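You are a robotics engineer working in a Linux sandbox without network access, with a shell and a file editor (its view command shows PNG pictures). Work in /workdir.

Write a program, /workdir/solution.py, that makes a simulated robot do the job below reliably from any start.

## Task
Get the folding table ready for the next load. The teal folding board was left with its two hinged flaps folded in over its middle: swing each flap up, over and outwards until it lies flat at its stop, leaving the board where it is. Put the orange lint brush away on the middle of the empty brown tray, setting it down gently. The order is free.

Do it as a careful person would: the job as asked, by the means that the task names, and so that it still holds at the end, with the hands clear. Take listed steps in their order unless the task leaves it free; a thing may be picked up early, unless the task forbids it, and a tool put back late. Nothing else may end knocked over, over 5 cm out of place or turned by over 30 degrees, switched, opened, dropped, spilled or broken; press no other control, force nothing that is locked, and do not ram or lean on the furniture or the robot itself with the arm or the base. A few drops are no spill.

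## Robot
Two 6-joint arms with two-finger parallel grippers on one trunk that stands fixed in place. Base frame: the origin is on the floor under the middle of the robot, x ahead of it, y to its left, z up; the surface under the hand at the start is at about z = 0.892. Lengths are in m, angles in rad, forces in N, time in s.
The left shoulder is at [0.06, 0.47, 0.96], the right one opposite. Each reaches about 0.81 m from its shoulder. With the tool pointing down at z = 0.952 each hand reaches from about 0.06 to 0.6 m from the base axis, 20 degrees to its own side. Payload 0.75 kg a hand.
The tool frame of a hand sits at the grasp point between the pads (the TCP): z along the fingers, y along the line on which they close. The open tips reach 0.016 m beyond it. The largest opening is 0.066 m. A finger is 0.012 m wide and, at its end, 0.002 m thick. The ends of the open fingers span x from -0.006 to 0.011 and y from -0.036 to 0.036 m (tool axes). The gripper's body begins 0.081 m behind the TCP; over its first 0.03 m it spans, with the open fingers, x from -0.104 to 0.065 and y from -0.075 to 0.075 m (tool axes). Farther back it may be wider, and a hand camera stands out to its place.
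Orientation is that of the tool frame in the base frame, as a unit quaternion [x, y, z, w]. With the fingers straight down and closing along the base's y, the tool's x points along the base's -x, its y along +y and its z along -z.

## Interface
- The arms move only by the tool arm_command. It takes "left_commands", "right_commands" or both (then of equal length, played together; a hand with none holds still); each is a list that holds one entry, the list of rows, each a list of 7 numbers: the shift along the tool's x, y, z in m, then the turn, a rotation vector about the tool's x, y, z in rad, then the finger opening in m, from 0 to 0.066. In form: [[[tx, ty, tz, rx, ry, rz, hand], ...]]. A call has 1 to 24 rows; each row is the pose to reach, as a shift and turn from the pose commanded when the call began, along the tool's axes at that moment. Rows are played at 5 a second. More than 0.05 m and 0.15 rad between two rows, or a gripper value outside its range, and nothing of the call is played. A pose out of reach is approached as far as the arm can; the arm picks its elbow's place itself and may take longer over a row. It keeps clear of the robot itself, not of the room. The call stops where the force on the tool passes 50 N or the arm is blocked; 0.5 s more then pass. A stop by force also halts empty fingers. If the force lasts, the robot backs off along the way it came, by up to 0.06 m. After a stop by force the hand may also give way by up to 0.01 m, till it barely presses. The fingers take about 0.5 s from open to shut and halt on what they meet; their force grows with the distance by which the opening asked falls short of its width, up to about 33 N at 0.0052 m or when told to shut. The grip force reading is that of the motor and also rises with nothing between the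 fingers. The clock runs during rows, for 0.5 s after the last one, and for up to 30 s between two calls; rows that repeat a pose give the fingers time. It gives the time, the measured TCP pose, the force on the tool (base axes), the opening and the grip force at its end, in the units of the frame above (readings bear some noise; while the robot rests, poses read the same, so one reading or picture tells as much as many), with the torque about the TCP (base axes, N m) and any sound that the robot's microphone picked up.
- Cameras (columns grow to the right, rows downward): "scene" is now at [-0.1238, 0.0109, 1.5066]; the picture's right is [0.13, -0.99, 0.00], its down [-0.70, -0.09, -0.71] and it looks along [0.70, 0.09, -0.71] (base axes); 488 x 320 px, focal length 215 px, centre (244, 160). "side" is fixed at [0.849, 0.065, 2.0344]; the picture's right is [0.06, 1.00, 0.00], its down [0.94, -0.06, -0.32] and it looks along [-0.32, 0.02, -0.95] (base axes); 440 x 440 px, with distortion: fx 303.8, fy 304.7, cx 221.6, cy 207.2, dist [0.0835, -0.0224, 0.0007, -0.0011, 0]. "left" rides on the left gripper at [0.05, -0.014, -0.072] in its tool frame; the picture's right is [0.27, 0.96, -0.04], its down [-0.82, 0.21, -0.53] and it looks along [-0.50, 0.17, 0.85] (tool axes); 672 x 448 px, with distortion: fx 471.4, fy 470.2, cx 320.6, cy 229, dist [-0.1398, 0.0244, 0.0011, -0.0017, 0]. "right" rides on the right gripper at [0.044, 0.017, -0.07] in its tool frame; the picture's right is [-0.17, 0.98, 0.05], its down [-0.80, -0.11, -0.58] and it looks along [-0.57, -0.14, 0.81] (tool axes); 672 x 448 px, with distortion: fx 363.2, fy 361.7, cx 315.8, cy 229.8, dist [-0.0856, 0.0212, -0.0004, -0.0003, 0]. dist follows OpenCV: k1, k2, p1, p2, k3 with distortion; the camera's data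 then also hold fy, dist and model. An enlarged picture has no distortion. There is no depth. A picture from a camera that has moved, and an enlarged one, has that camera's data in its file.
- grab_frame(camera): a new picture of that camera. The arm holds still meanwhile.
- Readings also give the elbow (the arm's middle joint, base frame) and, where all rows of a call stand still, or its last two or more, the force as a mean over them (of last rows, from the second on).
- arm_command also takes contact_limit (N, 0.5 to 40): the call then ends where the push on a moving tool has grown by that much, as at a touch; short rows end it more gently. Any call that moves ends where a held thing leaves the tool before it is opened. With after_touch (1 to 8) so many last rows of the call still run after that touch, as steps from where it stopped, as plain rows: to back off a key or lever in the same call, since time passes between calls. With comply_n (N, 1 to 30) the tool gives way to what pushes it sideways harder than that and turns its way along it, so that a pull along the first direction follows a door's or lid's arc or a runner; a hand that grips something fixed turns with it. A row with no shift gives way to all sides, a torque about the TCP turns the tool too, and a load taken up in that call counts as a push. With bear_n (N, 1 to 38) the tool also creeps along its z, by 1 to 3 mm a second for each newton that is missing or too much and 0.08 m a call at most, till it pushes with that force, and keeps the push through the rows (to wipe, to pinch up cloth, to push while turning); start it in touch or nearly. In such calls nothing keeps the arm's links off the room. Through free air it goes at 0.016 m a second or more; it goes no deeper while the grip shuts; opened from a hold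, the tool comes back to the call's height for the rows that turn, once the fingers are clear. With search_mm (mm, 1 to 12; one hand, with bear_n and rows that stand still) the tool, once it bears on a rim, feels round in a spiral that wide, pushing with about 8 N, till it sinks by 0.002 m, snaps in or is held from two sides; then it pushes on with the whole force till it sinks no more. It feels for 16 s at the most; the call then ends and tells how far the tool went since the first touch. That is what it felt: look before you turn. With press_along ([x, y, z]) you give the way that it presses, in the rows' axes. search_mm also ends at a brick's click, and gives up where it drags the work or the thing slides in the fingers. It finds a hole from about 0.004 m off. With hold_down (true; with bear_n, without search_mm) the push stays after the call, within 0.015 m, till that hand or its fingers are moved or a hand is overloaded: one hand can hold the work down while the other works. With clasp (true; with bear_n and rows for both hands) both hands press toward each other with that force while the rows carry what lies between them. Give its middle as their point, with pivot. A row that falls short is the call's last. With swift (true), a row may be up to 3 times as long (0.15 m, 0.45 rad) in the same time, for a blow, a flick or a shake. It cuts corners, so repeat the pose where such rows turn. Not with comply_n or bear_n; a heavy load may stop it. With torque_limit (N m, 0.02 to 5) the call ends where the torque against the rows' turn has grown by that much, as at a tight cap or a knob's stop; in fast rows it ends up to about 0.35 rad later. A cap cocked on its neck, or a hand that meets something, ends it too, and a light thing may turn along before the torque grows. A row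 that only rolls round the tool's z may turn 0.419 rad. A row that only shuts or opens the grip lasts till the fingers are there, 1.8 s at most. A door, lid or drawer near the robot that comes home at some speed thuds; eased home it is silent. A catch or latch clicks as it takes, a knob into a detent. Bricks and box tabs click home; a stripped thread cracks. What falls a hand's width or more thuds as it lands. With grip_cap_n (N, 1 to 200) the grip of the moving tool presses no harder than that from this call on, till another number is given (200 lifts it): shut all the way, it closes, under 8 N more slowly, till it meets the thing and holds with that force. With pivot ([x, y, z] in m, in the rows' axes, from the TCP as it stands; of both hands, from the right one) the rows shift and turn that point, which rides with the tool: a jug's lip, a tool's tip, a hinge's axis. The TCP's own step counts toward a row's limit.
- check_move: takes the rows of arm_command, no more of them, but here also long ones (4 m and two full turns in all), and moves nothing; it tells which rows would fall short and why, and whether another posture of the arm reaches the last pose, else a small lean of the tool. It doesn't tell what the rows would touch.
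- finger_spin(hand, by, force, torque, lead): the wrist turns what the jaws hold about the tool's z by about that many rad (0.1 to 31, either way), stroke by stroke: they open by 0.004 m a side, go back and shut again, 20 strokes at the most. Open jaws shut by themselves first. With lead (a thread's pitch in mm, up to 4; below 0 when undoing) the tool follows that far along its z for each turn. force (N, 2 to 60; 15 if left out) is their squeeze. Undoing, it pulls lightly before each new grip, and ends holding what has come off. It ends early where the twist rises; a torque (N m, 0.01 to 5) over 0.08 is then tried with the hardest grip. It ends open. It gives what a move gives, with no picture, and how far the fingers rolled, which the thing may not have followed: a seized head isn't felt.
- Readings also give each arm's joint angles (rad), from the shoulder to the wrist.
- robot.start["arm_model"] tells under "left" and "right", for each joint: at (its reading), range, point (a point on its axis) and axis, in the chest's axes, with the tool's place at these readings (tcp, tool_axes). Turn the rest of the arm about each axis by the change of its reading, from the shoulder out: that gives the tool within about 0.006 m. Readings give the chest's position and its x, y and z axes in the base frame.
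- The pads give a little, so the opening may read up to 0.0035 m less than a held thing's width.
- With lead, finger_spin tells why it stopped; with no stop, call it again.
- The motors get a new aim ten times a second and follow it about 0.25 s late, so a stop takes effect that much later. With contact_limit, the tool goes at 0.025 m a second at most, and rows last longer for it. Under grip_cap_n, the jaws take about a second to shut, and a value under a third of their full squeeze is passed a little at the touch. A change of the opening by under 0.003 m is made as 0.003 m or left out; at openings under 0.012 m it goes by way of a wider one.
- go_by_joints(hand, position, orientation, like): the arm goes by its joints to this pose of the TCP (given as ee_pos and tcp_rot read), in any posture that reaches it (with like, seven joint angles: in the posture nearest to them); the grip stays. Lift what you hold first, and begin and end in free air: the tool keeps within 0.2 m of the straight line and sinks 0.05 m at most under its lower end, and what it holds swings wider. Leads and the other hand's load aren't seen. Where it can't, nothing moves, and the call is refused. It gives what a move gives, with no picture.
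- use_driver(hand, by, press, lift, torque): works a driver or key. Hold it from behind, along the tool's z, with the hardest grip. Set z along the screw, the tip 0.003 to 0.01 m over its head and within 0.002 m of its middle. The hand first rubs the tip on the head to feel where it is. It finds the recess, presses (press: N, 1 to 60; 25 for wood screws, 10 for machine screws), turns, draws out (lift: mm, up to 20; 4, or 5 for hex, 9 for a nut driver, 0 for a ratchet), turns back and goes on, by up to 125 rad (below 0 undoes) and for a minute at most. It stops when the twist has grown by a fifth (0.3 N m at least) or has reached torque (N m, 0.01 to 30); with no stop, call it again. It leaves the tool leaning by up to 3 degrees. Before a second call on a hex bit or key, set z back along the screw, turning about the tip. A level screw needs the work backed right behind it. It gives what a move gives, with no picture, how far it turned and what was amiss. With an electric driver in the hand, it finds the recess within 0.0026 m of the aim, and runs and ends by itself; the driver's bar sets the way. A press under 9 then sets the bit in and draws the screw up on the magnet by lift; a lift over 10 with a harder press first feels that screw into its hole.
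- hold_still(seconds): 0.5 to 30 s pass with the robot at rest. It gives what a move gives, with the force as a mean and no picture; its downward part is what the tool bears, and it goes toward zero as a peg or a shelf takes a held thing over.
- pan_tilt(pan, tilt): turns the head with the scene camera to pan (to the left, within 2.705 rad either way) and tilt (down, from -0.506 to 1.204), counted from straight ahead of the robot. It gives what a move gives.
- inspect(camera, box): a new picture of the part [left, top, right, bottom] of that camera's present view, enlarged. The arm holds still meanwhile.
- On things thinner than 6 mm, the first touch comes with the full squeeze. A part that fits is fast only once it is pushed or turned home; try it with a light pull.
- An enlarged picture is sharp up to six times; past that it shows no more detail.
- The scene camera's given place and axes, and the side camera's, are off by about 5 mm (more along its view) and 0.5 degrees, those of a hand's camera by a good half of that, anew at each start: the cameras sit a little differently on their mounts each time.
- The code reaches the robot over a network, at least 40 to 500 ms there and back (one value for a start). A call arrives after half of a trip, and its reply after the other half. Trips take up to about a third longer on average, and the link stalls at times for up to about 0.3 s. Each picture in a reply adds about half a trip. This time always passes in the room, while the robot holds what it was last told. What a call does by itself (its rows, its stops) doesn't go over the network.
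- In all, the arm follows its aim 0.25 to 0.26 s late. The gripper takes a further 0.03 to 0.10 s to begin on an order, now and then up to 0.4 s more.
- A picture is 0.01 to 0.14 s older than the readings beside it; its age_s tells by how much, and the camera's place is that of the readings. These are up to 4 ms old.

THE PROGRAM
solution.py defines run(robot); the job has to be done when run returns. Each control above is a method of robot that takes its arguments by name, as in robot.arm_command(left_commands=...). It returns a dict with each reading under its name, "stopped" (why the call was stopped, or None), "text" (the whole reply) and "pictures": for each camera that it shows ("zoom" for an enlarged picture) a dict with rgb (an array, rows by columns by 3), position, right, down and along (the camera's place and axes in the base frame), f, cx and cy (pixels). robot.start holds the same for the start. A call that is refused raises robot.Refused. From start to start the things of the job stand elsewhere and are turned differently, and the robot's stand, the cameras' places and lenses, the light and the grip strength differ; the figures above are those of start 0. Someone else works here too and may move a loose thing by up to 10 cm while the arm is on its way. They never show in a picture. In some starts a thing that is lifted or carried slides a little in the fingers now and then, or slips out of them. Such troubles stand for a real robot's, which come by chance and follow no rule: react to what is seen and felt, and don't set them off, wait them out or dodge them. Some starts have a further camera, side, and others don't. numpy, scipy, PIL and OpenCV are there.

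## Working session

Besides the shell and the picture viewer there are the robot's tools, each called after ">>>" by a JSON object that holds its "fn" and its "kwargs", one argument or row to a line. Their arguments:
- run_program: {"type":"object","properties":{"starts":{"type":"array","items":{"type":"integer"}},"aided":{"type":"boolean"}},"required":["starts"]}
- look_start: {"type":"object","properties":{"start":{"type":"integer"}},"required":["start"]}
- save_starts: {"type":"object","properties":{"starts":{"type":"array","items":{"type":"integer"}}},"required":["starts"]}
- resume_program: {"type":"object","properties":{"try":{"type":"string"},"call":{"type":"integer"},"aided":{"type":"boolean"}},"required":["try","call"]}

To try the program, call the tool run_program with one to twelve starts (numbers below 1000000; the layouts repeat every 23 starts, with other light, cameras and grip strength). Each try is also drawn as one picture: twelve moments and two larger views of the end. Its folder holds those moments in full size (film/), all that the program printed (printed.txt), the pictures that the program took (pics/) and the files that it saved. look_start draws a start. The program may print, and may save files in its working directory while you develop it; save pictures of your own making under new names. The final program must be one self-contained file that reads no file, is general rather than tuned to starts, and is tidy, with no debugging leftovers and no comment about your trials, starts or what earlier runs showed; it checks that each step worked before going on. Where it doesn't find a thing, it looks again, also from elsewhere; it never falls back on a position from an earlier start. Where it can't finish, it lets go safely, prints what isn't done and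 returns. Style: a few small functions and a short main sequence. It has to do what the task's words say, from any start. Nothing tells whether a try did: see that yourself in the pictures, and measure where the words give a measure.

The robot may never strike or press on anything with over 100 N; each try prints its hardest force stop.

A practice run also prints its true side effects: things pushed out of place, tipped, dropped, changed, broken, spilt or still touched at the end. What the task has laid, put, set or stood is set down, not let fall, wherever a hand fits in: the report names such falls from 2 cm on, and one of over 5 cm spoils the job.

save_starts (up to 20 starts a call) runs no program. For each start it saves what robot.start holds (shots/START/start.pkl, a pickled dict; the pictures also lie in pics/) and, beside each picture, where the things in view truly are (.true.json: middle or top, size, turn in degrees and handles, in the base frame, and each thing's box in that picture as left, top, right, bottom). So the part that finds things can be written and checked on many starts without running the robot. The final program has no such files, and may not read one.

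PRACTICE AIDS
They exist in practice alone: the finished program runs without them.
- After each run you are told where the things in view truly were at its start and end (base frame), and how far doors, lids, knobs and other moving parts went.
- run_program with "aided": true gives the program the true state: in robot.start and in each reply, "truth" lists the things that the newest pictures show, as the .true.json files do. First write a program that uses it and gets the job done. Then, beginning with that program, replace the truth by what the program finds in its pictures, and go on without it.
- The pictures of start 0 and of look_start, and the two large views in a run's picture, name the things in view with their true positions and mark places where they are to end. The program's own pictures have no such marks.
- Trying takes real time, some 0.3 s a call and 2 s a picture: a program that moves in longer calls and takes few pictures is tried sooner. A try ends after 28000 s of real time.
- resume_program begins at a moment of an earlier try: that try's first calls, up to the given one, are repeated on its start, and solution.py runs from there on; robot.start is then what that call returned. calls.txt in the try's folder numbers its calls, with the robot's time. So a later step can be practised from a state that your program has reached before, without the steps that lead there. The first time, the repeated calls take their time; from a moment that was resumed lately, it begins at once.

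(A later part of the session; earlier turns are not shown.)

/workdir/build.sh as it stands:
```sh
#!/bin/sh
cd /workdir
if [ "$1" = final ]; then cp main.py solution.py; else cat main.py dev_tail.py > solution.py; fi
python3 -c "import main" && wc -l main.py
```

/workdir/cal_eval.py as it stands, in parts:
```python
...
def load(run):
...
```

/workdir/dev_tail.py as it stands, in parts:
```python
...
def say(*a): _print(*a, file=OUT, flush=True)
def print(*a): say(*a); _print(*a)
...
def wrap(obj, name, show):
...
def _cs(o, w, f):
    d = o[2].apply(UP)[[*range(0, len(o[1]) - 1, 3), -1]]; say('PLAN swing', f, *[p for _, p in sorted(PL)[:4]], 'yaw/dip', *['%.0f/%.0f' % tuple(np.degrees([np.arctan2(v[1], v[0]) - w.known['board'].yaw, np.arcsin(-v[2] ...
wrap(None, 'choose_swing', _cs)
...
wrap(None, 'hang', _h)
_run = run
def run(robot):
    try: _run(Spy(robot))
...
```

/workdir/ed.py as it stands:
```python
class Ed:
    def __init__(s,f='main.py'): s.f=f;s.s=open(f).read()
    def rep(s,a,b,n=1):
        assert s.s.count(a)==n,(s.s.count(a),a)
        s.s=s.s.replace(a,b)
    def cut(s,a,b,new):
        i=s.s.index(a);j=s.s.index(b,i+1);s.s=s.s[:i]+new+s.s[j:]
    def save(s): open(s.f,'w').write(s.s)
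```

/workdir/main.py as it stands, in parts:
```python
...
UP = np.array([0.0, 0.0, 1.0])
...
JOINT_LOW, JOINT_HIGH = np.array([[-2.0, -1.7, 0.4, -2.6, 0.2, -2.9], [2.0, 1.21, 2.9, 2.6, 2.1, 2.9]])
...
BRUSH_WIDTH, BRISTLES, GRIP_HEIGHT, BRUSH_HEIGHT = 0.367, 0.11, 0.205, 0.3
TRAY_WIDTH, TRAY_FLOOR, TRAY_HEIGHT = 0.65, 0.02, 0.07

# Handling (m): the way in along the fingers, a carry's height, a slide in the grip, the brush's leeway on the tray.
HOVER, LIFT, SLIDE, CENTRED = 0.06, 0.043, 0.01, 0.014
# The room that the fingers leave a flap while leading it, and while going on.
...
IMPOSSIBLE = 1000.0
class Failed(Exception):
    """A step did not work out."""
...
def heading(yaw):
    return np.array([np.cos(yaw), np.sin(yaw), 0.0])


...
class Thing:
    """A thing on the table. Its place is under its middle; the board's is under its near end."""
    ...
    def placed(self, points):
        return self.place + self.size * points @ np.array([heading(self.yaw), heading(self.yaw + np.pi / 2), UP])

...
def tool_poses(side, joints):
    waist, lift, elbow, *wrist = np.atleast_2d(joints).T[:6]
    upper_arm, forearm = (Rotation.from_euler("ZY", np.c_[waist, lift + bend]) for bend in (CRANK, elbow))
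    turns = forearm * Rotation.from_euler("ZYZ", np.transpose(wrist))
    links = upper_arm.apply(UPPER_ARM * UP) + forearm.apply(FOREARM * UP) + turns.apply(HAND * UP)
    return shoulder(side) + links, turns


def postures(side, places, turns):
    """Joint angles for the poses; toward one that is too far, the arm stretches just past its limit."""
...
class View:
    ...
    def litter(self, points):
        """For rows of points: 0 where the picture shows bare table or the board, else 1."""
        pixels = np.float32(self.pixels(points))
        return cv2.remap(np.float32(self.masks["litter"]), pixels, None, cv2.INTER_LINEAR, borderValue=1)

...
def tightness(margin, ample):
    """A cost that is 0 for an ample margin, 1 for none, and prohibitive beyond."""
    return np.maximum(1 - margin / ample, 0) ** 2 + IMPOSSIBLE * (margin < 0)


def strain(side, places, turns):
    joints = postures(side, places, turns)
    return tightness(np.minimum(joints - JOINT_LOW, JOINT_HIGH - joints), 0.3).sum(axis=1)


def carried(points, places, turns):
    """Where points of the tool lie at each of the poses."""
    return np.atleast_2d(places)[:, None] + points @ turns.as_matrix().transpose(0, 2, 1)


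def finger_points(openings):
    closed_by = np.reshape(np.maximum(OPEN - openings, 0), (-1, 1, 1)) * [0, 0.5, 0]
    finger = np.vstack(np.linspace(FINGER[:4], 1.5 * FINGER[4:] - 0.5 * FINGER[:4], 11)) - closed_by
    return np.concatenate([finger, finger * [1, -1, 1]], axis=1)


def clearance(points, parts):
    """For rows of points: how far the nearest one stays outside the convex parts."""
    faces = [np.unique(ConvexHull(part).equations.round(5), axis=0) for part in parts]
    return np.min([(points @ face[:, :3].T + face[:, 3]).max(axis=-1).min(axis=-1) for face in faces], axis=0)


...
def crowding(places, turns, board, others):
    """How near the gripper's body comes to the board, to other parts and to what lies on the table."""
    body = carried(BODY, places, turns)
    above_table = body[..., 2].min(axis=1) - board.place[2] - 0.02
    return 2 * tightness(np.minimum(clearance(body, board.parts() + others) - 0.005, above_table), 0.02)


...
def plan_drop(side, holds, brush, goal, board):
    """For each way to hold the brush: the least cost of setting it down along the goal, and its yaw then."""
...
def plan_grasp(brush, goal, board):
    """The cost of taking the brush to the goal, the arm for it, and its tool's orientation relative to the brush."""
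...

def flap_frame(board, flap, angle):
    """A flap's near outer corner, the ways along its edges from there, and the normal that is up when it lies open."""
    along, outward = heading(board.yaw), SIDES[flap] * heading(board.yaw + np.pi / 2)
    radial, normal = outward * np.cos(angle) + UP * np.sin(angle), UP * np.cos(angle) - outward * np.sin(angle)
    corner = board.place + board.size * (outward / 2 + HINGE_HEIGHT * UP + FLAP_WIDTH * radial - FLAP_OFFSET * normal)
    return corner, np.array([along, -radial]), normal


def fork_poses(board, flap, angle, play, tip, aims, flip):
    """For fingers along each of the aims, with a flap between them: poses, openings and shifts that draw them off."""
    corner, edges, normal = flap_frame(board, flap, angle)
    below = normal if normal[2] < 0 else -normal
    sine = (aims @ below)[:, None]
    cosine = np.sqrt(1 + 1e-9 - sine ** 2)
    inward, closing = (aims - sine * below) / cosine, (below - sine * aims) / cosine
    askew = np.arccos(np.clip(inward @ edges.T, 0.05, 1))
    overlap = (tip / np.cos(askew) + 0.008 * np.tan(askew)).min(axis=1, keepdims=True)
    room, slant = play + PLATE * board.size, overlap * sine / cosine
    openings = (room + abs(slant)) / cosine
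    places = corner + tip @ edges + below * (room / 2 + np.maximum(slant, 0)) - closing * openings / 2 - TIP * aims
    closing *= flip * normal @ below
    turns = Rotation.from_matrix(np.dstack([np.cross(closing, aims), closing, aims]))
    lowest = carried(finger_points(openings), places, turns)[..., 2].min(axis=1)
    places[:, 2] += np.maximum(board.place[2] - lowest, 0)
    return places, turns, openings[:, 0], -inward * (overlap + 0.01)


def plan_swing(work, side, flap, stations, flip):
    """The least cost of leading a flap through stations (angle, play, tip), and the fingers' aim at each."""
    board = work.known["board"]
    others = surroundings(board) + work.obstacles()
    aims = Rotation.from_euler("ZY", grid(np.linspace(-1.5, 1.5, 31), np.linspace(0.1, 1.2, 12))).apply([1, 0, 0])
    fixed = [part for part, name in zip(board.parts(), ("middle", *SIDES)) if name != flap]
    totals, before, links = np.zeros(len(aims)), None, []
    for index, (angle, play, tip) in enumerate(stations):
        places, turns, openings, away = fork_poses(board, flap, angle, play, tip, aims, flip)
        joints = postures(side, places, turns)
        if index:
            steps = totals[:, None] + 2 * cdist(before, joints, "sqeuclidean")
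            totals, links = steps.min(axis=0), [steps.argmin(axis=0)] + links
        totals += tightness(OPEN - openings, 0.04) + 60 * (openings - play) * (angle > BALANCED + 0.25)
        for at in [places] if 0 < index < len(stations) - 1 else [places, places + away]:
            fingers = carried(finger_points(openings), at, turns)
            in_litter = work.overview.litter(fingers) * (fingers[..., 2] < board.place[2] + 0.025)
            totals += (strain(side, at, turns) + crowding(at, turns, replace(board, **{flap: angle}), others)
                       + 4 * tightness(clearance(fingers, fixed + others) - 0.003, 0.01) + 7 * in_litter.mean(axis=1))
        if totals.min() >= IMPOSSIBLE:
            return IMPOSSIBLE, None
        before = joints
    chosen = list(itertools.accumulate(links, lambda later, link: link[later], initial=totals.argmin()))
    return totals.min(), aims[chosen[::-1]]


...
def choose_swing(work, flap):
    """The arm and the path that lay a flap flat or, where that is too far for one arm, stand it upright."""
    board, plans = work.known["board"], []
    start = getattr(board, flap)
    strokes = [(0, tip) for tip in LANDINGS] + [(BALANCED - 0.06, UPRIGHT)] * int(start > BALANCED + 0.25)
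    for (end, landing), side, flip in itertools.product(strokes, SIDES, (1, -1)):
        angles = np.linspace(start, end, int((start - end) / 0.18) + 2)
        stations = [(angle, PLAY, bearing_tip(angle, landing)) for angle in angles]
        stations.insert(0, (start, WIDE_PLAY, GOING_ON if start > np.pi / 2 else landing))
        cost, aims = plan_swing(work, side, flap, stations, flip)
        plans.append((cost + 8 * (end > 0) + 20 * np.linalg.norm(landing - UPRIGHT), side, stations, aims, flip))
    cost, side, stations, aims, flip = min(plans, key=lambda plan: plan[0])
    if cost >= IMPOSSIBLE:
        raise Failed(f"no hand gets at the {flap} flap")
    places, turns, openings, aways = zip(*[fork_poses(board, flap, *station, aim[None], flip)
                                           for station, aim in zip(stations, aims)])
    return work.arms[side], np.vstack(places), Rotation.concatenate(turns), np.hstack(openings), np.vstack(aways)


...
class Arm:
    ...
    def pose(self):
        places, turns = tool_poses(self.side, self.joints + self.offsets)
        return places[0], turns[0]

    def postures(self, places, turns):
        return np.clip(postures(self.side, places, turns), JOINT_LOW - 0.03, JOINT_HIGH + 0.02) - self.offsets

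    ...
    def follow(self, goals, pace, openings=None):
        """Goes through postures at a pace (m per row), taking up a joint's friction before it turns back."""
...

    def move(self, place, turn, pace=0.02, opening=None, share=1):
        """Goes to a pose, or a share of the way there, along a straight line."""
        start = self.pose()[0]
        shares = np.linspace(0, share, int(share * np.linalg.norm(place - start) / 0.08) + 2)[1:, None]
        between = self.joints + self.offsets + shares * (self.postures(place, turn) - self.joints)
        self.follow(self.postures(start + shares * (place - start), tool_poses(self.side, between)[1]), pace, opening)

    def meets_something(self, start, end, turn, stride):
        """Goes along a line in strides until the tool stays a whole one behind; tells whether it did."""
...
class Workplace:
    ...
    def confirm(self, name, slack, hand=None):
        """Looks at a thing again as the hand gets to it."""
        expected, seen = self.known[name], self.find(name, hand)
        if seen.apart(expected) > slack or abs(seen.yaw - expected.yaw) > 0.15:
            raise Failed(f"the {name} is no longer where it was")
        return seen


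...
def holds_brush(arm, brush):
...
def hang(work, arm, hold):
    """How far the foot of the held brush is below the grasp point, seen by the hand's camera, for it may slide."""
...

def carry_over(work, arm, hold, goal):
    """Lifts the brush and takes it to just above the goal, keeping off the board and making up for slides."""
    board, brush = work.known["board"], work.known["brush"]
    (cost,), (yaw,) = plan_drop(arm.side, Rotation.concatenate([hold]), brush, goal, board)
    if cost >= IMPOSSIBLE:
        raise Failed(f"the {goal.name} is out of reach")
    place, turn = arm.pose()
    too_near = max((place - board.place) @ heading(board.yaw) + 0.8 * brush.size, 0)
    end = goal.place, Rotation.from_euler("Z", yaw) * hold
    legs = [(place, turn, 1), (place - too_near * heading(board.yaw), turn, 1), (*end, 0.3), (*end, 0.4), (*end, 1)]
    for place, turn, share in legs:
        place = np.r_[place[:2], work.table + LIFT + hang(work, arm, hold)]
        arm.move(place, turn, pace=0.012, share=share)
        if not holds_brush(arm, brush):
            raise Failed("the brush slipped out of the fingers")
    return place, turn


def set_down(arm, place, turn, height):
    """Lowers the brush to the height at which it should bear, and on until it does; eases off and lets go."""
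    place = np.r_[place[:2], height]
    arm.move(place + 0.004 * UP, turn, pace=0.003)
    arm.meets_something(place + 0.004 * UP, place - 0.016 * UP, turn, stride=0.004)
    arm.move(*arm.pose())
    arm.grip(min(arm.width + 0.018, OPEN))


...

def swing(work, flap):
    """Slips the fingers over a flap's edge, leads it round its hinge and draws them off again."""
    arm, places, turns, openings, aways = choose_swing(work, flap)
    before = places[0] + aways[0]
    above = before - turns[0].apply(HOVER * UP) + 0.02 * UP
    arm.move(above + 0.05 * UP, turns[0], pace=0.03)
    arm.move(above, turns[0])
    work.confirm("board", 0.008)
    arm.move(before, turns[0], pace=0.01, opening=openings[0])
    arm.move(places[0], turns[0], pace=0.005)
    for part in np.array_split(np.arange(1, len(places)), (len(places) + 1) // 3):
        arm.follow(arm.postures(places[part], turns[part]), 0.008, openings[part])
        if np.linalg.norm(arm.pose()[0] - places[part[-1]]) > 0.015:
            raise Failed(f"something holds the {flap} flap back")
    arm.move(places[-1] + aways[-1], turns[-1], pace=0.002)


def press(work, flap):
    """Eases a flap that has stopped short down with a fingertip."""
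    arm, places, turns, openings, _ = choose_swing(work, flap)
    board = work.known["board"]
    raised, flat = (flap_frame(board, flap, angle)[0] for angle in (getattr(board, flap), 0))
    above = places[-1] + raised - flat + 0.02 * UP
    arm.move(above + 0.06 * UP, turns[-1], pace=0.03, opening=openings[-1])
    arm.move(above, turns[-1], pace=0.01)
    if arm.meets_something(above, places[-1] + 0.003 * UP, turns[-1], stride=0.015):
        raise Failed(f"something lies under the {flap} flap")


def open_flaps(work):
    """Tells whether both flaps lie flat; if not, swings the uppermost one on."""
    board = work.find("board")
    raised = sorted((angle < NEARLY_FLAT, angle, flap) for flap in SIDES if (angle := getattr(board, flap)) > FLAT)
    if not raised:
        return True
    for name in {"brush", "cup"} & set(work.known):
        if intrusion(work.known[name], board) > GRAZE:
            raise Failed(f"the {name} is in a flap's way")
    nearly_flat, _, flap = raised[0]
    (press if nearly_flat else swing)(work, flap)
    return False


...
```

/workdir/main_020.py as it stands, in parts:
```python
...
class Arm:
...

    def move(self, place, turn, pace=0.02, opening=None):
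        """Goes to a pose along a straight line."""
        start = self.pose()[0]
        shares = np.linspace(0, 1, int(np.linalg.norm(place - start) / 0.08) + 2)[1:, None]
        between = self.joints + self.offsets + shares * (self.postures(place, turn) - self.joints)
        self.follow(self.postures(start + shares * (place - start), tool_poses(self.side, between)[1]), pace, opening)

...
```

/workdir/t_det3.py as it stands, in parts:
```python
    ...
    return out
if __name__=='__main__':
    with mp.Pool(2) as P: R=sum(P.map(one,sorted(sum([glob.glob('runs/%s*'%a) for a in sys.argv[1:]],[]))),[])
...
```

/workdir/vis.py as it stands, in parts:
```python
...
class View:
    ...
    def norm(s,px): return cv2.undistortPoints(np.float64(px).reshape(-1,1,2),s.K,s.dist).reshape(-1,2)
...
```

View /workdir/v/p.png

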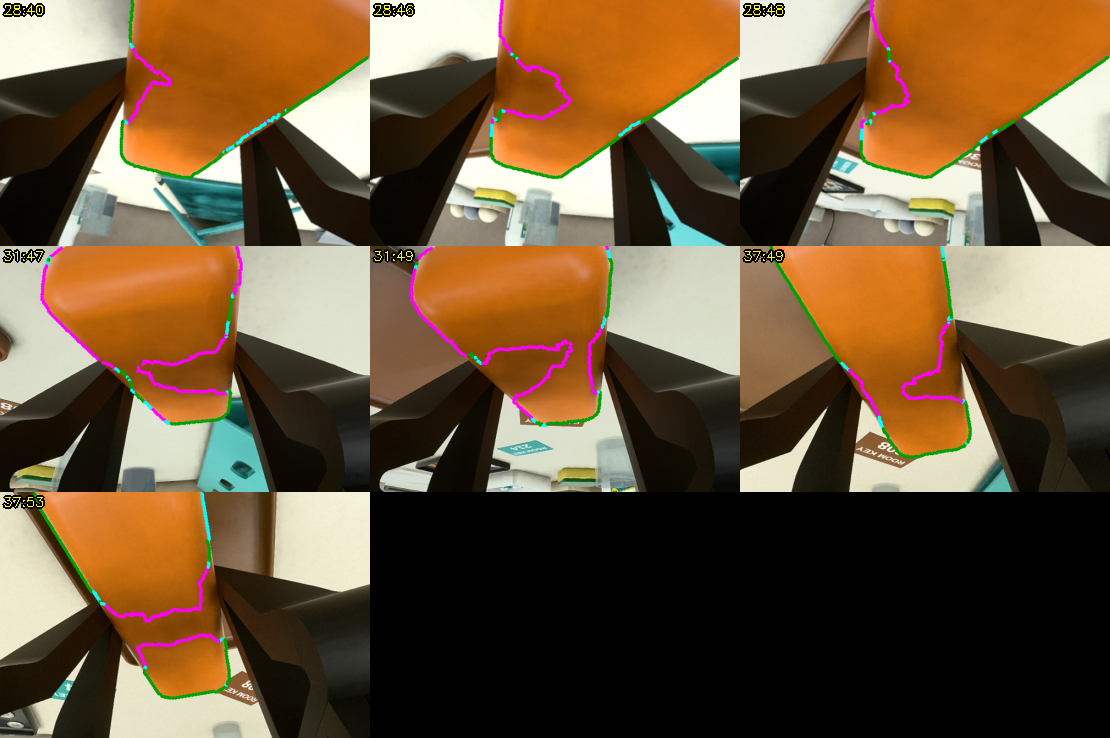

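```bash
cd /workdir && cat > sock.py <<'E'
import pickle,sys,glob,numpy as np
for d in sorted(sum([glob.glob('runs/%s*'%a) for a in sys.argv[1:]],[])):
    L=pickle.load(open(d+'/log.pkl','rb'));n=0;S=[];o=[]
    for k,kw,r in L:
        if k in('arm_command','grab_frame','inspect','go_by_joints','pan_tilt'):
            n+=1
            for t in r.get('truth',[]):
                if t['name']=='sock pair':
                    c=np.array(t['centre']);i=[i for i,s in enumerate(S) if np.linalg.norm(s-c)<.06]
                    if not i: S.append(c)
                    elif np.linalg.norm(S[i[0]]-c)>.002: o.append('%d:%s'%(n,((c-S[i[0]])*1e3).round().astype(int).tolist()));S[i[0]]=c
    print(d[5:],*o)
E
python3 sock.py 021 019_start29 020_start25; grep -n "\[10[0-9]\]\|\[110\]" runs/021_start31/dev.txt | cut -c1-110; python3 rv.py 0.8 2 021_start31:99,118 2>&1 | tail -1
```

```text
019_start29 90:[-6, -6, 0] 91:[-18, -5, 0]
020_start25 108:[-19, -12, 0] 109:[-2, -1, 0]
021_start28 99:[0, -2, 0] 100:[-19, -6, 1] 101:[-2, 0, -1]
021_start31 113:[1, -2, 1] 114:[-5, -5, 0] 115:[-23, -12, 0] 116:[-5, -1, -1]
021_start37 114:[-11, -1, 0] 115:[-2, 0, 0]
122:   [100] inspect scene
125:   [103] t=195 l [0.524 0.072 0.97 ] err [-1.1 -0.8 -0.8] w 0.0660 F [-12.  17.  -0.]
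126:   [104] t=196 l [0.524 0.072 0.92 ] err [-0.5 -1.2  0.1] w 0.0660 F [ 3. -3.  5.]
127:   [105] grab_frame scene
129:   [106] inspect scene
131:   [107] t=200 l [0.572 0.082 0.866] err [ 1.1  0.3 -1.1] w 0.0469 F [-15.  16.   3.]
132:   [108] t=202 l [0.6   0.094 0.863] err [-0.2 -0.5 -0.2] w 0.0469 F [-17.  16.   3.]
133:   [109] t=205 l [0.601 0.115 0.887] err [-0.2 -1.7 -3. ] w 0.0258 F [-7.  9.  2.] ('right', (19.4, [0.839
134:   [110] t=207 l [0.594 0.155 0.925] err [-0.5 -1.3 -3.9] w 0.0190 F [ 18. -19.  -5.] ('left', (113.5, [0.
```

View /workdir/v/p.png

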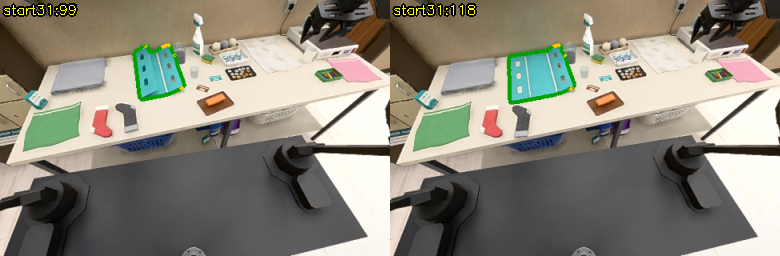

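```bash
cd /workdir && python3 - <<'E'
from ed import Ed
e=Ed()
e.rep('''    def move(self, place, turn, pace=0.02, opening=None, share=1):
        """Goes to a pose, or a share of the way there, along a straight line."""
        start = self.pose()[0]
        shares = np.linspace(0, share, int(share * np.linalg.norm(place - start) / 0.08) + 2)[1:, None]
''','''    def move(self, place, turn, pace=0.02, opening=None):
        """Goes to a pose along a straight line."""
        start = self.pose()[0]
        shares = np.linspace(0, 1, int(np.linalg.norm(place - start) / 0.08) + 2)[1:, None]
''')
e.rep('''def flap_frame(''','''def plan_carry(arm, hold, brush, goal, board):
    """Poses from where the brush is held to the goal that keep it level and off the board."""
    (cost,), (yaw,) = plan_drop(arm.side, Rotation.concatenate([hold]), brush, goal, board)
    if cost >= IMPOSSIBLE:
        raise Failed(f"the {goal.name} is out of reach")
    (start, turn), end = arm.pose(), goal.place + GRIP_HEIGHT * brush.size * UP
    too_near = max((start - board.place) @ heading(board.yaw) + 0.8 * brush.size, 0)
    guides = np.linspace(arm.joints, postures(arm.side, end, Rotation.from_euler("Z", yaw) * hold)[0], 5)
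    level, poses = Rotation.from_euler("Z", np.arange(0, 2 * np.pi, 0.02)[:, None]) * hold, [(start, turn)]
    for place, guide in zip(np.linspace(start - too_near * heading(board.yaw), end, 5), guides):
        costs = cdist(postures(arm.side, place, level), [guide])[:, 0] + 0.1 * strain(arm.side, place, level)
        poses.append((place, level[costs.argmin()]))
    return poses


def flap_frame(''')
e.cut('def carry_over(','def set_down(','''def carry_over(work, arm, hold, goal):
    """Lifts the brush and takes it to just above the goal, making up for slides on the way; gives the last pose."""
    brush = work.known["brush"]
    for place, turn in plan_carry(arm, hold, brush, goal, work.known["board"]):
        arm.move(np.r_[place[:2], work.table + LIFT + hang(work, arm, hold)], turn, pace=0.012)
        if not holds_brush(arm, brush):
            raise Failed("the brush slipped out of the fingers")
    return place, turn


''')
e.rep('''    lowest = carried(finger_points(openings), places, turns)[..., 2].min(axis=1)
    places[:, 2] += np.maximum(board.place[2] - lowest, 0)
    return places, turns, openings[:, 0], -inward * (overlap + 0.01)
''','''    return places, turns, openings[:, 0], -inward * (overlap + 0.01)


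def off_the_table(work, places, turns, openings):
    """The places, raised so far that the fingers clear the table and whatever lies on it."""
    fingers = carried(finger_points(openings), places, turns)
    floor = work.table + LITTER * work.overview.litter(fingers * [1, 1, 0] + (work.table + LITTER) * UP)
    return places + np.outer((floor - fingers[..., 2]).max(axis=1, initial=0), UP)
''')
e.rep('''        for at in [places] if 0 < index < len(stations) - 1 else [places, places + away]:
            fingers = carried(finger_points(openings), at, turns)
            in_litter = work.overview.litter(fingers) * (fingers[..., 2] < board.place[2] + 0.025)
            totals += (strain(side, at, turns) + crowding(at, turns, replace(board, **{flap: angle}), others)
                       + 4 * tightness(clearance(fingers, fixed + others) - 0.003, 0.01) + 7 * in_litter.mean(axis=1))
''','''        for wanted in [places] if 0 < index < len(stations) - 1 else [places, places + away]:
            at = off_the_table(work, wanted, turns, openings)
            fingers = carried(finger_points(openings), at, turns)
            totals += (strain(side, at, turns) + crowding(at, turns, replace(board, **{flap: angle}), others)
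                       + 4 * tightness(clearance(fingers, fixed + others) - 0.003, 0.01) + 70 * (at - wanted) @ UP)
''')
e.rep('''    return work.arms[side], np.vstack(places), Rotation.concatenate(turns), np.hstack(openings), np.vstack(aways)
''','''    places = np.vstack([places[0] + aways[0], *places, places[-1] + aways[-1]])
    turns, openings = Rotation.concatenate([turns[0], *turns, turns[-1]]), np.pad(np.hstack(openings), 1, "edge")
    return work.arms[side], off_the_table(work, places, turns, openings), turns, openings
''')
e.rep('''    """The arm and the path that lay a flap flat or, where that is too far for one arm, stand it upright."""''',
'''    """The arm and its path, onto a flap and off again, to lay it flat or, if that is too far, stand it upright."""''')
e.cut('def swing(work','def open_flaps','''def swing(work, flap):
    """Slips the fingers over a flap's edge, leads it round its hinge and draws them off again."""
    arm, places, turns, openings = choose_swing(work, flap)
    above = places[0] - turns[0].apply(HOVER * UP) + 0.02 * UP
    arm.move(above + 0.05 * UP, turns[0], pace=0.03)
    arm.move(above, turns[0])
    work.confirm("board", 0.008)
    arm.move(places[0], turns[0], pace=0.01, opening=openings[0])
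    arm.move(places[1], turns[1], pace=0.005)
    for part in np.array_split(np.arange(2, len(places) - 1), (len(places) - 1) // 3):
        arm.follow(arm.postures(places[part], turns[part]), 0.008, openings[part])
        if np.linalg.norm(arm.pose()[0] - places[part[-1]]) > 0.015:
            raise Failed(f"something holds the {flap} flap back")
    arm.move(places[-1], turns[-1], pace=0.002)


def press(work, flap):
    """Eases a flap that has stopped short down with a fingertip, where a swing would end."""
    arm, places, turns, openings = choose_swing(work, flap)
    board = work.known["board"]
    raised, flat = (flap_frame(board, flap, angle)[0] for angle in (getattr(board, flap), 0))
    above = places[-2] + raised - flat + 0.02 * UP
    arm.move(above + 0.06 * UP, turns[-2], pace=0.03, opening=openings[-2])
    arm.move(above, turns[-2], pace=0.01)
    if arm.meets_something(above, places[-2] + 0.003 * UP, turns[-2], stride=0.015):
        raise Failed(f"something lies under the {flap} flap")


''')
e.rep('''TRAY_WIDTH, TRAY_FLOOR, TRAY_HEIGHT = 0.65, 0.02, 0.07
''','''TRAY_WIDTH, TRAY_FLOOR, TRAY_HEIGHT = 0.65, 0.02, 0.07
# How high the other things that lie about near the board are (m).
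LITTER = 0.016
''')
e.save()
d=Ed('dev_tail.py')
d.rep("'open %.0f' % (o[3].max() * 1e3))","'open %.0f' % (o[3].max() * 1e3), 'tips', ((carried(finger_points(o[3]), o[1], o[2])[-3:, :, 2].min(1) - w.table) * 1e3).round())")
d.rep("_run = run\n","""wrap(None, 'plan_carry', lambda o, a, h, *r: say('PLAN carry', *['%.0f/%.1f' % (np.degrees((t * h.inv()).as_euler('ZYX')[0]), strain(a.side, p + LIFT * UP, t)[0]) for p, t in o]))
_run = run
""")
d.save()
E
./build.sh; awk 'length>120{print FILENAME": "FNR": "length}' main.py
cat > t_carry.py <<'E'
import pickle,sys,glob,numpy as np,multiprocessing as mp
from main import *
def one(d):
    L=pickle.load(open(d+'/log.pkl','rb'));K={};out=[];rng=np.random.default_rng(0)
    for k,kw,r in L:
        if k=='cal': K['board']=Thing(**r)
        if k=='match' and r['name']!='board':
            if kw[0]!='scene': break
            K[r['name']]=Thing(**r)
    for i in range(4):
        b=K['brush'] if i==0 else replace(K['brush'],place=K['brush'].place+[rng.uniform(-.08,.02),rng.uniform(-.08,.08),0],yaw=rng.uniform(-1.5,1.5))
        for goal in(K['tray'],Thing('spot',np.array([.36,0,K['board'].place[2]]),0,0)):
            c,s,h=plan_grasp(b,goal,K['board'])
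            if c<1000: break
        else: out.append('NONE');continue
        class A: side=s
        p,t=b.placed(GRIP_HEIGHT*UP),Rotation.from_euler('Z',b.yaw)*h;A.pose=lambda:(p,t);A.joints=postures(s,p,t)[0]
        P=plan_carry(A,h,b,goal,K['board']);J=np.array([postures(s,p+.05*UP,t)[0] for p,t in P])
        tilt=np.degrees(np.arccos((tool_poses(s,(J[1:]+J[:-1])/2)[1]*h.inv()).apply(UP)[:,2].min()))
        y=plan_drop(s,Rotation.concatenate([h]),b,goal,K['board'])[1][0]
        out.append('%s%s m%.2f t%.0f j%.1f e%.0f'%(goal.name[0],s[0],np.minimum(J-JOINT_LOW,JOINT_HIGH-J).min(),tilt,abs(np.diff(J,axis=0)).max(),np.degrees((Rotation.from_euler('Z',y)*h*P[-1][1].inv()).magnitude())))
    return d[14:]+' '+' | '.join(out)
if __name__=='__main__':
    with mp.Pool(2) as P: print('\n'.join(P.map(one,sorted(sum([glob.glob('runs/%s*'%a) for a in sys.argv[1:]],[])))))
E
python3 t_carry.py 019 020
```

```text
908 main.py
23 tl m0.37 t0 j0.5 e0 | tl m0.37 t0 j0.4 e0 | tl m0.37 t0 j0.4 e0 | tl m0.37 t0 j0.3 e0
27 tr m0.27 t0 j0.4 e0 | tr m0.36 t0 j0.6 e0 | tr m0.34 t0 j0.5 e0 | tr m0.32 t1 j0.6 e0
28 tl m0.34 t0 j0.6 e1 | tl m0.34 t0 j0.5 e1 | tl m0.34 t2 j0.8 e1 | tl m0.34 t0 j0.7 e1
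29 tr m0.68 t0 j0.2 e0 | tr m0.68 t0 j0.3 e0 | tr m0.68 t0 j0.3 e0 | tr m0.68 t0 j0.2 e0
33 tr m0.29 t0 j0.4 e0 | tr m0.21 t1 j0.5 e0 | tr m0.29 t0 j0.5 e0 | tr m0.03 t0 j0.7 e1
35 tr m0.35 t0 j0.5 e0 | tr m0.39 t0 j0.3 e0 | tr m0.23 t1 j0.7 e0 | tr m0.26 t1 j0.4 e0
41 tr m0.23 t3 j0.9 e0 | tr m0.24 t1 j0.6 e0 | tr m0.33 t0 j0.5 e0 | tr m0.18 t2 j0.7 e0
42 sl m0.40 t0 j0.2 e0 | sl m0.40 t0 j0.4 e0 | sl m0.40 t0 j0.3 e0 | sl m0.40 t0 j0.2 e0
24 tr m0.25 t0 j0.4 e0 | tr m0.32 t0 j0.4 e0 | tr m0.34 t0 j0.3 e0 | tr m0.28 t0 j0.4 e0
25 tr m0.26 t1 j0.6 e0 | tr m0.31 t0 j0.4 e0 | tr m0.33 t0 j0.5 e0 | tr m0.23 t0 j0.5 e0
26 tr m0.59 t0 j0.3 e0 | tr m0.59 t0 j0.8 e0 | tr m0.59 t0 j0.3 e0 | tr m0.59 t0 j0.5 e0
30 tr m0.42 t0 j0.4 e0 | tr m0.57 t0 j0.2 e0 | tr m0.39 t0 j0.4 e0 | tr m0.37 t0 j0.4 e0
31 tr m0.31 t2 j0.7 e1 | tr m0.27 t0 j0.3 e1 | tr m0.29 t2 j0.9 e1 | tr m0.09 t1 j0.5 e1
32 tr m0.78 t0 j0.4 e0 | tr m0.78 t0 j0.8 e0 | tr m0.79 t0 j0.2 e0 | tr m0.75 t0 j0.5 e0
34 tr m0.23 t2 j0.7 e0 | tr m0.28 t0 j0.4 e0 | tr m0.32 t3 j1.0 e0 | tr m0.09 t1 j0.5 e0
36 tl m0.36 t1 j0.7 e0 | tl m0.36 t0 j0.5 e0 | tl m0.36 t1 j0.8 e0 | tl m0.36 t0 j0.7 e0
37 tr m0.32 t0 j0.5 e0 | tr m0.44 t0 j0.5 e0 | tr m0.32 t0 j0.5 e0 | tr m0.31 t1 j0.6 e1
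38 tr m0.44 t0 j0.6 e0 | tr m0.51 t0 j0.6 e0 | tr m0.34 t0 j0.5 e0 | tr m0.33 t0 j0.5 e0
39 tr m0.36 t0 j0.4 e0 | tr m0.50 t0 j0.4 e0 | tr m0.40 t0 j0.4 e0 | tr m0.29 t0 j0.5 e0
40 sl m0.39 t0 j0.2 e0 | tr m0.13 t16 j2.0 e0 | tr m0.06 t1 j0.9 e0 | sl m0.40 t0 j0.1 e0
```

>>> {"fn": "run_program", "kwargs": {
  "starts": [31,48,50,51,52,55,60,61],
  "aided": true
}}

```text
start 31: the program ran to its end; ended at 292 s after 150 calls; force stops 0; side effects: none; picture: runs/022_start31/film.png
truly, at the start (base frame, m): folding board right flap middle [0.836, 0.084, 0.863], turned to 140.8 degrees (shut 0.0, open 160.0); folding board left flap middle [0.831, 0.147, 0.846], turned to 160.0 degrees (shut 0.0, open 160.0); lint brush middle [0.451, 0.069, 0.825], turned 49.0 degrees; amenity tray middle [0.475, -0.246, 0.814], turned 108.0 degrees; sock pair middle [0.459, 0.246, 0.816]; sock pair middle [0.453, 0.384, 0.816]; room key card middle [0.616, -0.201, 0.808], turned -126.0 degrees
truly, at the end (base frame, m): folding board right flap middle [0.846, -0.013, 0.811], turned to -0.0 degrees (shut 0.0, open 160.0); folding board left flap middle [0.817, 0.269, 0.811], turned to -0.0 degrees (shut 0.0, open 160.0); lint brush middle [0.48, -0.246, 0.829], turned -71.0 degrees; amenity tray middle [0.475, -0.246, 0.814], turned 108.0 degrees
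truly, parts that move: folding board right flap turns from 0 (shut) to 160 (open) degrees: 140.8 at the start, -0 to 140.8 on the way, -0 at the end; folding board left flap turns from 0 (shut) to 160 (open) degrees: 160 at the start, -0 to 160 on the way, -0 at the end
   [130] t=255.6 arm_command ['heard: thud']
   [141] t=282.0 arm_command ['heard: thud']

start 48: the program ran to its end; ended at 273 s after 142 calls; force stops 0; side effects: none; picture: runs/022_start48/film.png
truly, at the start (base frame, m): folding board right flap middle [0.805, 0.154, 0.865], turned to 140.8 degrees (shut 0.0, open 160.0); folding board left flap middle [0.797, 0.217, 0.849], turned to 160.0 degrees (shut 0.0, open 160.0); lint brush middle [0.461, 0.042, 0.829], turned -86.0 degrees; amenity tray middle [0.501, -0.253, 0.818], turned -16.0 degrees; sock pair middle [0.418, 0.3, 0.819]; room key card middle [0.592, -0.114, 0.811], turned -131.0 degrees; sock pair middle [0.405, 0.439, 0.819]; room key card middle [0.673, -0.197, 0.811], turned -63.0 degrees; dosing cup middle [0.713, -0.069, 0.843], turned 73.0 degrees
truly, at the end (base frame, m): folding board right flap middle [0.817, 0.056, 0.814], turned to -0.0 degrees (shut 0.0, open 160.0); folding board left flap middle [0.788, 0.334, 0.814], turned to -0.0 degrees (shut 0.0, open 160.0); lint brush middle [0.504, -0.254, 0.833], turned 165.0 degrees; amenity tray middle [0.501, -0.253, 0.818], turned -16.0 degrees; sock pair middle [0.405, 0.439, 0.819]
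truly, parts that move: folding board right flap turns from 0 (shut) to 160 (open) degrees: 140.8 at the start, -0 to 140.8 on the way, -0 at the end; folding board left flap turns from 0 (shut) to 160 (open) degrees: 160 at the start, -0 to 160 on the way, -0 at the end
   [100] t=178.8 arm_command ['heard: thud']
   [132] t=263.3 arm_command ['heard: thud']
Trouble: it found no way there; nothing moved.

start 50: the program ran to its end; ended at 289 s after 136 calls; force stops 0; side effects: none; picture: runs/022_start50/film.png
truly, at the start (base frame, m): folding board right flap middle [0.792, -0.038, 0.867], turned to 140.8 degrees (shut 0.0, open 160.0); folding board left flap middle [0.798, 0.024, 0.851], turned to 160.0 degrees (shut 0.0, open 160.0); lint brush middle [0.5, -0.053, 0.831], turned -88.0 degrees; amenity tray middle [0.366, -0.297, 0.82], turned 42.0 degrees; room key card middle [0.594, -0.206, 0.813], turned -80.0 degrees; sock pair middle [0.452, 0.186, 0.821]; room key card middle [0.616, -0.361, 0.813], turned -67.0 degrees; sock pair middle [0.47, 0.322, 0.821]; dosing cup middle [0.721, -0.3, 0.844], turned 52.0 degrees; laundry token middle [0.554, -0.511, 0.817], turned 176.0 degrees; quarter coin middle [0.581, -0.513, 0.817], turned 97.0 degrees; dollar coin middle [0.546, -0.541, 0.817], turned 119.0 degrees
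truly, at the end (base frame, m): folding board right flap middle [0.777, -0.136, 0.816], turned to -0.0 degrees (shut 0.0, open 160.0); folding board left flap middle [0.799, 0.141, 0.816], turned to -0.0 degrees (shut 0.0, open 160.0); lint brush middle [0.371, -0.297, 0.834], turned 42.0 degrees; amenity tray middle [0.366, -0.297, 0.82], turned 42.0 degrees
truly, parts that move: folding board right flap turns from 0 (shut) to 160 (open) degrees: 140.8 at the start, -0 to 140.8 on the way, -0 at the end; folding board left flap turns from 0 (shut) to 160 (open) degrees: 160 at the start, -0 to 160 on the way, -0 at the end
Trouble: the brush is no longer where it was.
   [129] t=282.3 arm_command ['heard: thud']

start 51: the program ran to its end; ended at 338 s after 200 calls; force stops 0; side effects: none; picture: runs/022_start51/film.png
truly, at the start (base frame, m): folding board right flap middle [0.846, 0.353, 0.971], turned to 140.8 degrees (shut 0.0, open 160.0); folding board left flap middle [0.838, 0.426, 0.952], turned to 160.0 degrees (shut 0.0, open 160.0); lint brush middle [0.345, 0.308, 0.928], turned 165.0 degrees; amenity tray middle [0.518, 0.067, 0.916], turned -71.0 degrees; sock pair middle [0.414, 0.523, 0.918]; sock pair middle [0.401, 0.679, 0.918]
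truly, at the end (base frame, m): folding board right flap middle [0.86, 0.235, 0.912], turned to -0.0 degrees (shut 0.0, open 160.0); folding board left flap middle [0.824, 0.559, 0.912], turned to -0.0 degrees (shut 0.0, open 160.0); lint brush middle [0.511, 0.073, 0.932], turned 112.0 degrees; amenity tray middle [0.51, 0.068, 0.916], turned -68.0 degrees; sock pair middle [0.401, 0.508, 0.918]; sock pair middle [0.401, 0.679, 0.918]
truly, parts that move: folding board right flap turns from 0 (shut) to 160 (open) degrees: 140.8 at the start, -0 to 140.8 on the way, -0 at the end; folding board left flap turns from 0 (shut) to 160 (open) degrees: 160 at the start, -0 to 160 on the way, -0 at the end
   [41] t=67.9 arm_command ['stopped in row 5 (left hand): the held thing left the tool; the commanded pose is now the measured one']
Trouble: the left arm fell short (stopped in row 5 (left hand): the held thing left the tool; the commanded pose is now the measured one).
   [63] t=96.1 arm_command ['stopped in row 8 (left hand): the held thing left the tool; the commanded pose is now the measured one']
Trouble: the left arm fell short (stopped in row 8 (left hand): the held thing left the tool; the commanded pose is now the measured one).
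   [86] t=124.9 arm_command ['stopped in row 7 (left hand): the held thing left the tool; the commanded pose is now the measured one']
Trouble: the left arm fell short (stopped in row 7 (left hand): the held thing left the tool; the commanded pose is now the measured one).
   [162] t=250.3 arm_command ['heard: thud']
   [192] t=329.7 arm_command ['heard: thud']

start 52: the program ran to its end; ended at 216 s after 121 calls; force stops 0; side effects: none; picture: runs/022_start52/film.png
truly, at the start (base frame, m): folding board right flap middle [0.835, -0.374, 0.97], turned to 140.8 degrees (shut 0.0, open 160.0); folding board left flap middle [0.838, -0.303, 0.952], turned to 160.0 degrees (shut 0.0, open 160.0); lint brush middle [0.49, -0.473, 0.928], turned -168.0 degrees; amenity tray middle [0.356, -0.79, 0.916], turned 134.0 degrees; sock pair middle [0.437, -0.142, 0.918]; face cloth middle [0.501, 0.279, 0.911], its own corners [[0.658, 0.145, 0.911], [0.638, 0.42, 0.911], [0.358, 0.405, 0.913], [0.378, 0.13, 0.911]], 100% lying open
truly, at the end (base frame, m): folding board right flap middle [0.831, -0.49, 0.912], turned to -0.0 degrees (shut 0.0, open 160.0); folding board left flap middle [0.844, -0.174, 0.912], turned to -0.0 degrees (shut 0.0, open 160.0); lint brush middle [0.354, -0.783, 0.933], turned 134.0 degrees; amenity tray middle [0.356, -0.79, 0.916], turned 134.0 degrees; face cloth middle [0.501, 0.279, 0.911], its own corners [[0.658, 0.145, 0.911], [0.638, 0.42, 0.911], [0.358, 0.405, 0.913], [0.378, 0.13, 0.911]], 100% lying open
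truly, parts that move: folding board right flap turns from 0 (shut) to 160 (open) degrees: 140.8 at the start, -0 to 140.8 on the way, -0 at the end; folding board left flap turns from 0 (shut) to 160 (open) degrees: 160 at the start, -0 to 160 on the way, -0 at the end
   [113] t=207.3 arm_command ['heard: thud']

start 55: the program ran to its end; ended at 308 s after 156 calls; force stops 0; side effects: none; picture: runs/022_start55/film.png
truly, at the start (base frame, m): folding board right flap middle [0.829, 0.035, 0.934], turned to 140.8 degrees (shut 0.0, open 160.0); folding board left flap middle [0.833, 0.105, 0.916], turned to 160.0 degrees (shut 0.0, open 160.0); lint brush middle [0.371, -0.16, 0.892], turned 8.0 degrees; amenity tray middle [0.367, -0.339, 0.881], turned -96.0 degrees; sock pair middle [0.446, 0.262, 0.883]; room key card middle [0.566, -0.214, 0.874], turned -89.0 degrees; sock pair middle [0.457, 0.412, 0.883]
truly, at the end (base frame, m): folding board right flap middle [0.826, -0.078, 0.878], turned to -0.0 degrees (shut 0.0, open 160.0); folding board left flap middle [0.842, 0.231, 0.878], turned to -0.0 degrees (shut 0.0, open 160.0); lint brush middle [0.373, -0.344, 0.896], turned 84.0 degrees; amenity tray middle [0.368, -0.339, 0.881], turned -96.0 degrees; sock pair middle [0.457, 0.412, 0.883]; sock pair middle [0.429, 0.253, 0.883]
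truly, parts that move: folding board right flap turns from 0 (shut) to 160 (open) degrees: 140.8 at the start, -0 to 140.8 on the way, -0 at the end; folding board left flap turns from 0 (shut) to 160 (open) degrees: 160 at the start, -0 to 160 on the way, -0 at the end; spray bottle trigger turns from 0 (shut) to 20 (open) degrees: -0 at the start, -0 to -0 on the way, -0 at the end
   [42] t=73.6 arm_command ['stopped in row 5 (right hand): the held thing left the tool; the commanded pose is now the measured one']
Trouble: the right arm fell short (stopped in row 5 (right hand): the held thing left the tool; the commanded pose is now the measured one).
   [148] t=299.0 arm_command ['heard: thud']

start 60: the program ran to its end; ended at 300 s after 138 calls; force stops 0; side effects: none; picture: runs/022_start60/film.png
truly, at the start (base frame, m): folding board right flap middle [0.799, 0.021, 0.861], turned to 140.8 degrees (shut 0.0, open 160.0); folding board left flap middle [0.799, 0.084, 0.844], turned to 160.0 degrees (shut 0.0, open 160.0); lint brush middle [0.395, 0.011, 0.824], turned -158.0 degrees; amenity tray middle [0.401, -0.274, 0.813], turned -162.0 degrees; sock pair middle [0.439, 0.214, 0.815]; room key card middle [0.585, -0.167, 0.807], turned -125.0 degrees; sock pair middle [0.444, 0.352, 0.815]; room key card middle [0.59, -0.376, 0.807], turned -108.0 degrees; dosing cup middle [0.704, -0.169, 0.838], turned 39.0 degrees
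truly, at the end (base frame, m): folding board right flap middle [0.805, -0.082, 0.81], turned to -0.0 degrees (shut 0.0, open 160.0); folding board left flap middle [0.806, 0.197, 0.81], turned to -0.0 degrees (shut 0.0, open 160.0); lint brush middle [0.403, -0.277, 0.828], turned -162.0 degrees; amenity tray middle [0.401, -0.274, 0.813], turned -162.0 degrees
truly, parts that move: folding board right flap turns from 0 (shut) to 160 (open) degrees: 140.8 at the start, -0 to 140.8 on the way, -0 at the end; folding board left flap turns from 0 (shut) to 160 (open) degrees: 160 at the start, -0 to 160 on the way, -0 at the end
   [130] t=289.3 arm_command ['heard: thud']

start 61: the program ran to its end; ended at 248 s after 125 calls; force stops 0; side effects: none; picture: runs/022_start61/film.png
truly, at the start (base frame, m): folding board right flap middle [0.796, 0.099, 0.948], turned to 140.8 degrees (shut 0.0, open 160.0); folding board left flap middle [0.794, 0.168, 0.93], turned to 160.0 degrees (shut 0.0, open 160.0); lint brush middle [0.345, -0.009, 0.907], turned 109.0 degrees; amenity tray middle [0.348, -0.296, 0.896], turned 27.0 degrees; sock pair middle [0.392, 0.297, 0.899]; room key card middle [0.524, -0.205, 0.889], turned -145.0 degrees; sock pair middle [0.392, 0.448, 0.899]; dosing cup middle [0.651, -0.149, 0.923], turned 41.0 degrees; room key card middle [0.575, -0.289, 0.889], turned -51.0 degrees
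truly, at the end (base frame, m): folding board right flap middle [0.808, -0.019, 0.893], turned to -0.0 degrees (shut 0.0, open 160.0); folding board left flap middle [0.789, 0.283, 0.893], turned to -0.0 degrees (shut 0.0, open 160.0); lint brush middle [0.355, -0.3, 0.911], turned -153.0 degrees; amenity tray middle [0.348, -0.296, 0.896], turned 27.0 degrees; sock pair middle [0.392, 0.448, 0.899]; sock pair middle [0.372, 0.289, 0.899]; face cloth middle [0.425, 0.711, 0.892], its own corners [[0.587, 0.592, 0.892], [0.549, 0.858, 0.892], [0.277, 0.824, 0.894], [0.316, 0.558, 0.892]], 100% lying open
truly, parts that move: folding board right flap turns from 0 (shut) to 160 (open) degrees: 140.8 at the start, -0 to 140.8 on the way, -0 at the end; folding board left flap turns from 0 (shut) to 160 (open) degrees: 160 at the start, -0 to 160 on the way, -0 at the end
   [98] t=183.0 arm_command ['heard: thud']
```

```bash
cd /workdir && python3 sm.py 022; python3 t_hang.py 0.4 022; grep -h "PLAN swing left" runs/022*/dev.txt | sed 's/.*yaw.dip//' | awk '{print $(NF-7),$(NF-6),$(NF-5),$(NF-4),$(NF-3),$(NF-2),$(NF-1),$NF}'
```

```text
022_start31 F36 cal ['0.99'] board [-1.  6.] 1.4deg brush [5. 0.] sock:17mm/0 beaker:7mm/0 | r:l+1/^:2.2 r:r+1/e:6.4 l:l-1/^:7.0 l:l+1/e:7.5 r:r+1/e:8.6 | tr | fails 1 
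022_start48 F38 cal ['0.99'] board [2. 3.] -1.4deg brush [ 3. -1.] sock:19mm/0 | r:l+1/^:2.0 r:r+1/e:7.8 l:l+1/e:13.5 l:l+1/e:7.6 | tr | fails 1 
022_start50 F33 cal ['0.99'] board [-8.  4.] 1.1deg brush [5. 0.] sock:15mm/0 | r:l+1/^:2.8 r:r-1/e:6.2 l:l-1/e:14.6 | tr tr | fails 1 [('brush', 0.66)]
022_start51 F35 cal ['0.99'] board [1. 1.] 0.0deg brush [1. 5.] tray:8mm/3 sock:20mm/0 | r:l+1/^:1.7 r:l+1/E:7.8 l:l-1/e:10.5 l:l-1/e:7.3 | tl tl tl tl | fails 1 [('tray', 0.79), ('tray', 0.78), ('tray', 0.78), ('tray', 0.78)]
022_start52 F34 cal ['0.98'] board [0. 0.] 0.3deg brush [-2.  7.] sock:19mm/0 beaker:6mm/-3 | r:r+1/e:7.7 l:r-1/e:9.2 | tr | fails 1 
022_start55 F42 cal ['0.99'] board [2. 0.] -0.0deg brush [ 5. -5.] sock:19mm/0 cup:42mm/3 | r:l+1/^:2.2 r:r+1/e:5.5 l:l-1/e:12.3 | tr tr | fails 1 
022_start60 F36 cal ['0.99'] board [ 7. -1.] 0.4deg brush [ 2. -3.] sock:25mm/0 beaker:22mm/-8 | r:l+1/^:2.2 r:r-1/e:6.5 l:l-1/^:6.8 l:l+1/e:7.6 | tr | fails 1 
022_start61 F35 cal ['0.99'] board [ 4. -8.] 2.0deg brush [ 7. -4.] sock:22mm/0 | r:l+1/^:2.1 r:r+1/e:5.7 l:l+1/e:11.9 | tr | fails 1 
022_start31 24-0.2/0.73 24-0.8/0.73 23-0.1/0.74 24-0.4/0.59 23-0.0/0.48 25-0.9/0.61 24-0.5/0.82
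022_start48 24+10.7/0.33 25-0.6/0.65 25-0.3/0.77 25+0.3/0.67 24+0.9/0.53 24+0.0/0.39 24+0.6/0.33
022_start50 24+0.4/0.42 24+0.3/0.42 24+0.4/0.43 25-0.1/0.51 26-0.2/0.52 24+0.8/0.28 25-0.9/0.46
022_start51 28+2.0/0.24 28+8.9/0.15 28-0.8/0.37 27+7.7/0.18 29+3.3/0.21 56-0.5/0.90 56-0.5/0.91 28+0.4/0.44 28-1.3/0.46 28-1.0/0.47 28-1.0/0.47 28-1.1/0.49 28+0.3/0.48 28+9.0/0.25
022_start52 28-0.3/0.46 27+2.8/0.40 27+3.8/0.40 27-0.5/0.56 26-0.5/0.54 27-0.8/0.55 26-0.3/0.41 27-1.3/0.41 28-0.7/0.41 26-1.3/0.52 28-1.1/0.41 27-1.3/0.40 28-1.1/0.41
022_start55 25-1.0/0.52 25-1.1/0.52 25-0.6/0.60 25-1.2/0.49 24-1.0/0.62 24-0.8/0.55 25-0.2/0.47 25-0.4/0.56
022_start60 22+0.1/0.61 20+0.4/0.48 21+0.3/0.54 21+0.1/0.54 21+0.3/0.58 21+0.5/0.50 21-0.1/0.44
022_start61 21+0.1/0.39 21-0.1/0.40 20+0.2/0.34 20+0.2/0.47 20+0.6/0.44 20+0.1/0.54 19+0.8/0.42
23/40 23/40 open 47 tips [105. 110. 135.]
-0/46 open 52 tips [ 1. 4. 14.]
46/52 46/52 open 45 tips [107. 111. 137.]
12/46 12/46 open 52 tips [0. 1. 9.]
1/52 1/52 open 54 tips [0. 0. 9.]
68/63 68/63 open 34 tips [128. 133. 157.]
-12/46 open 49 tips [ 5. 5. 16.]
-3/46 open 49 tips [ 2. 4. 13.]
2/46 open 49 tips [ 1. 4. 13.]
24/40 24/40 open 47 tips [104. 109. 135.]
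13/46 open 52 tips [ 0. 1. 10.]
4/46 4/46 open 49 tips [0. 1. 7.]
```

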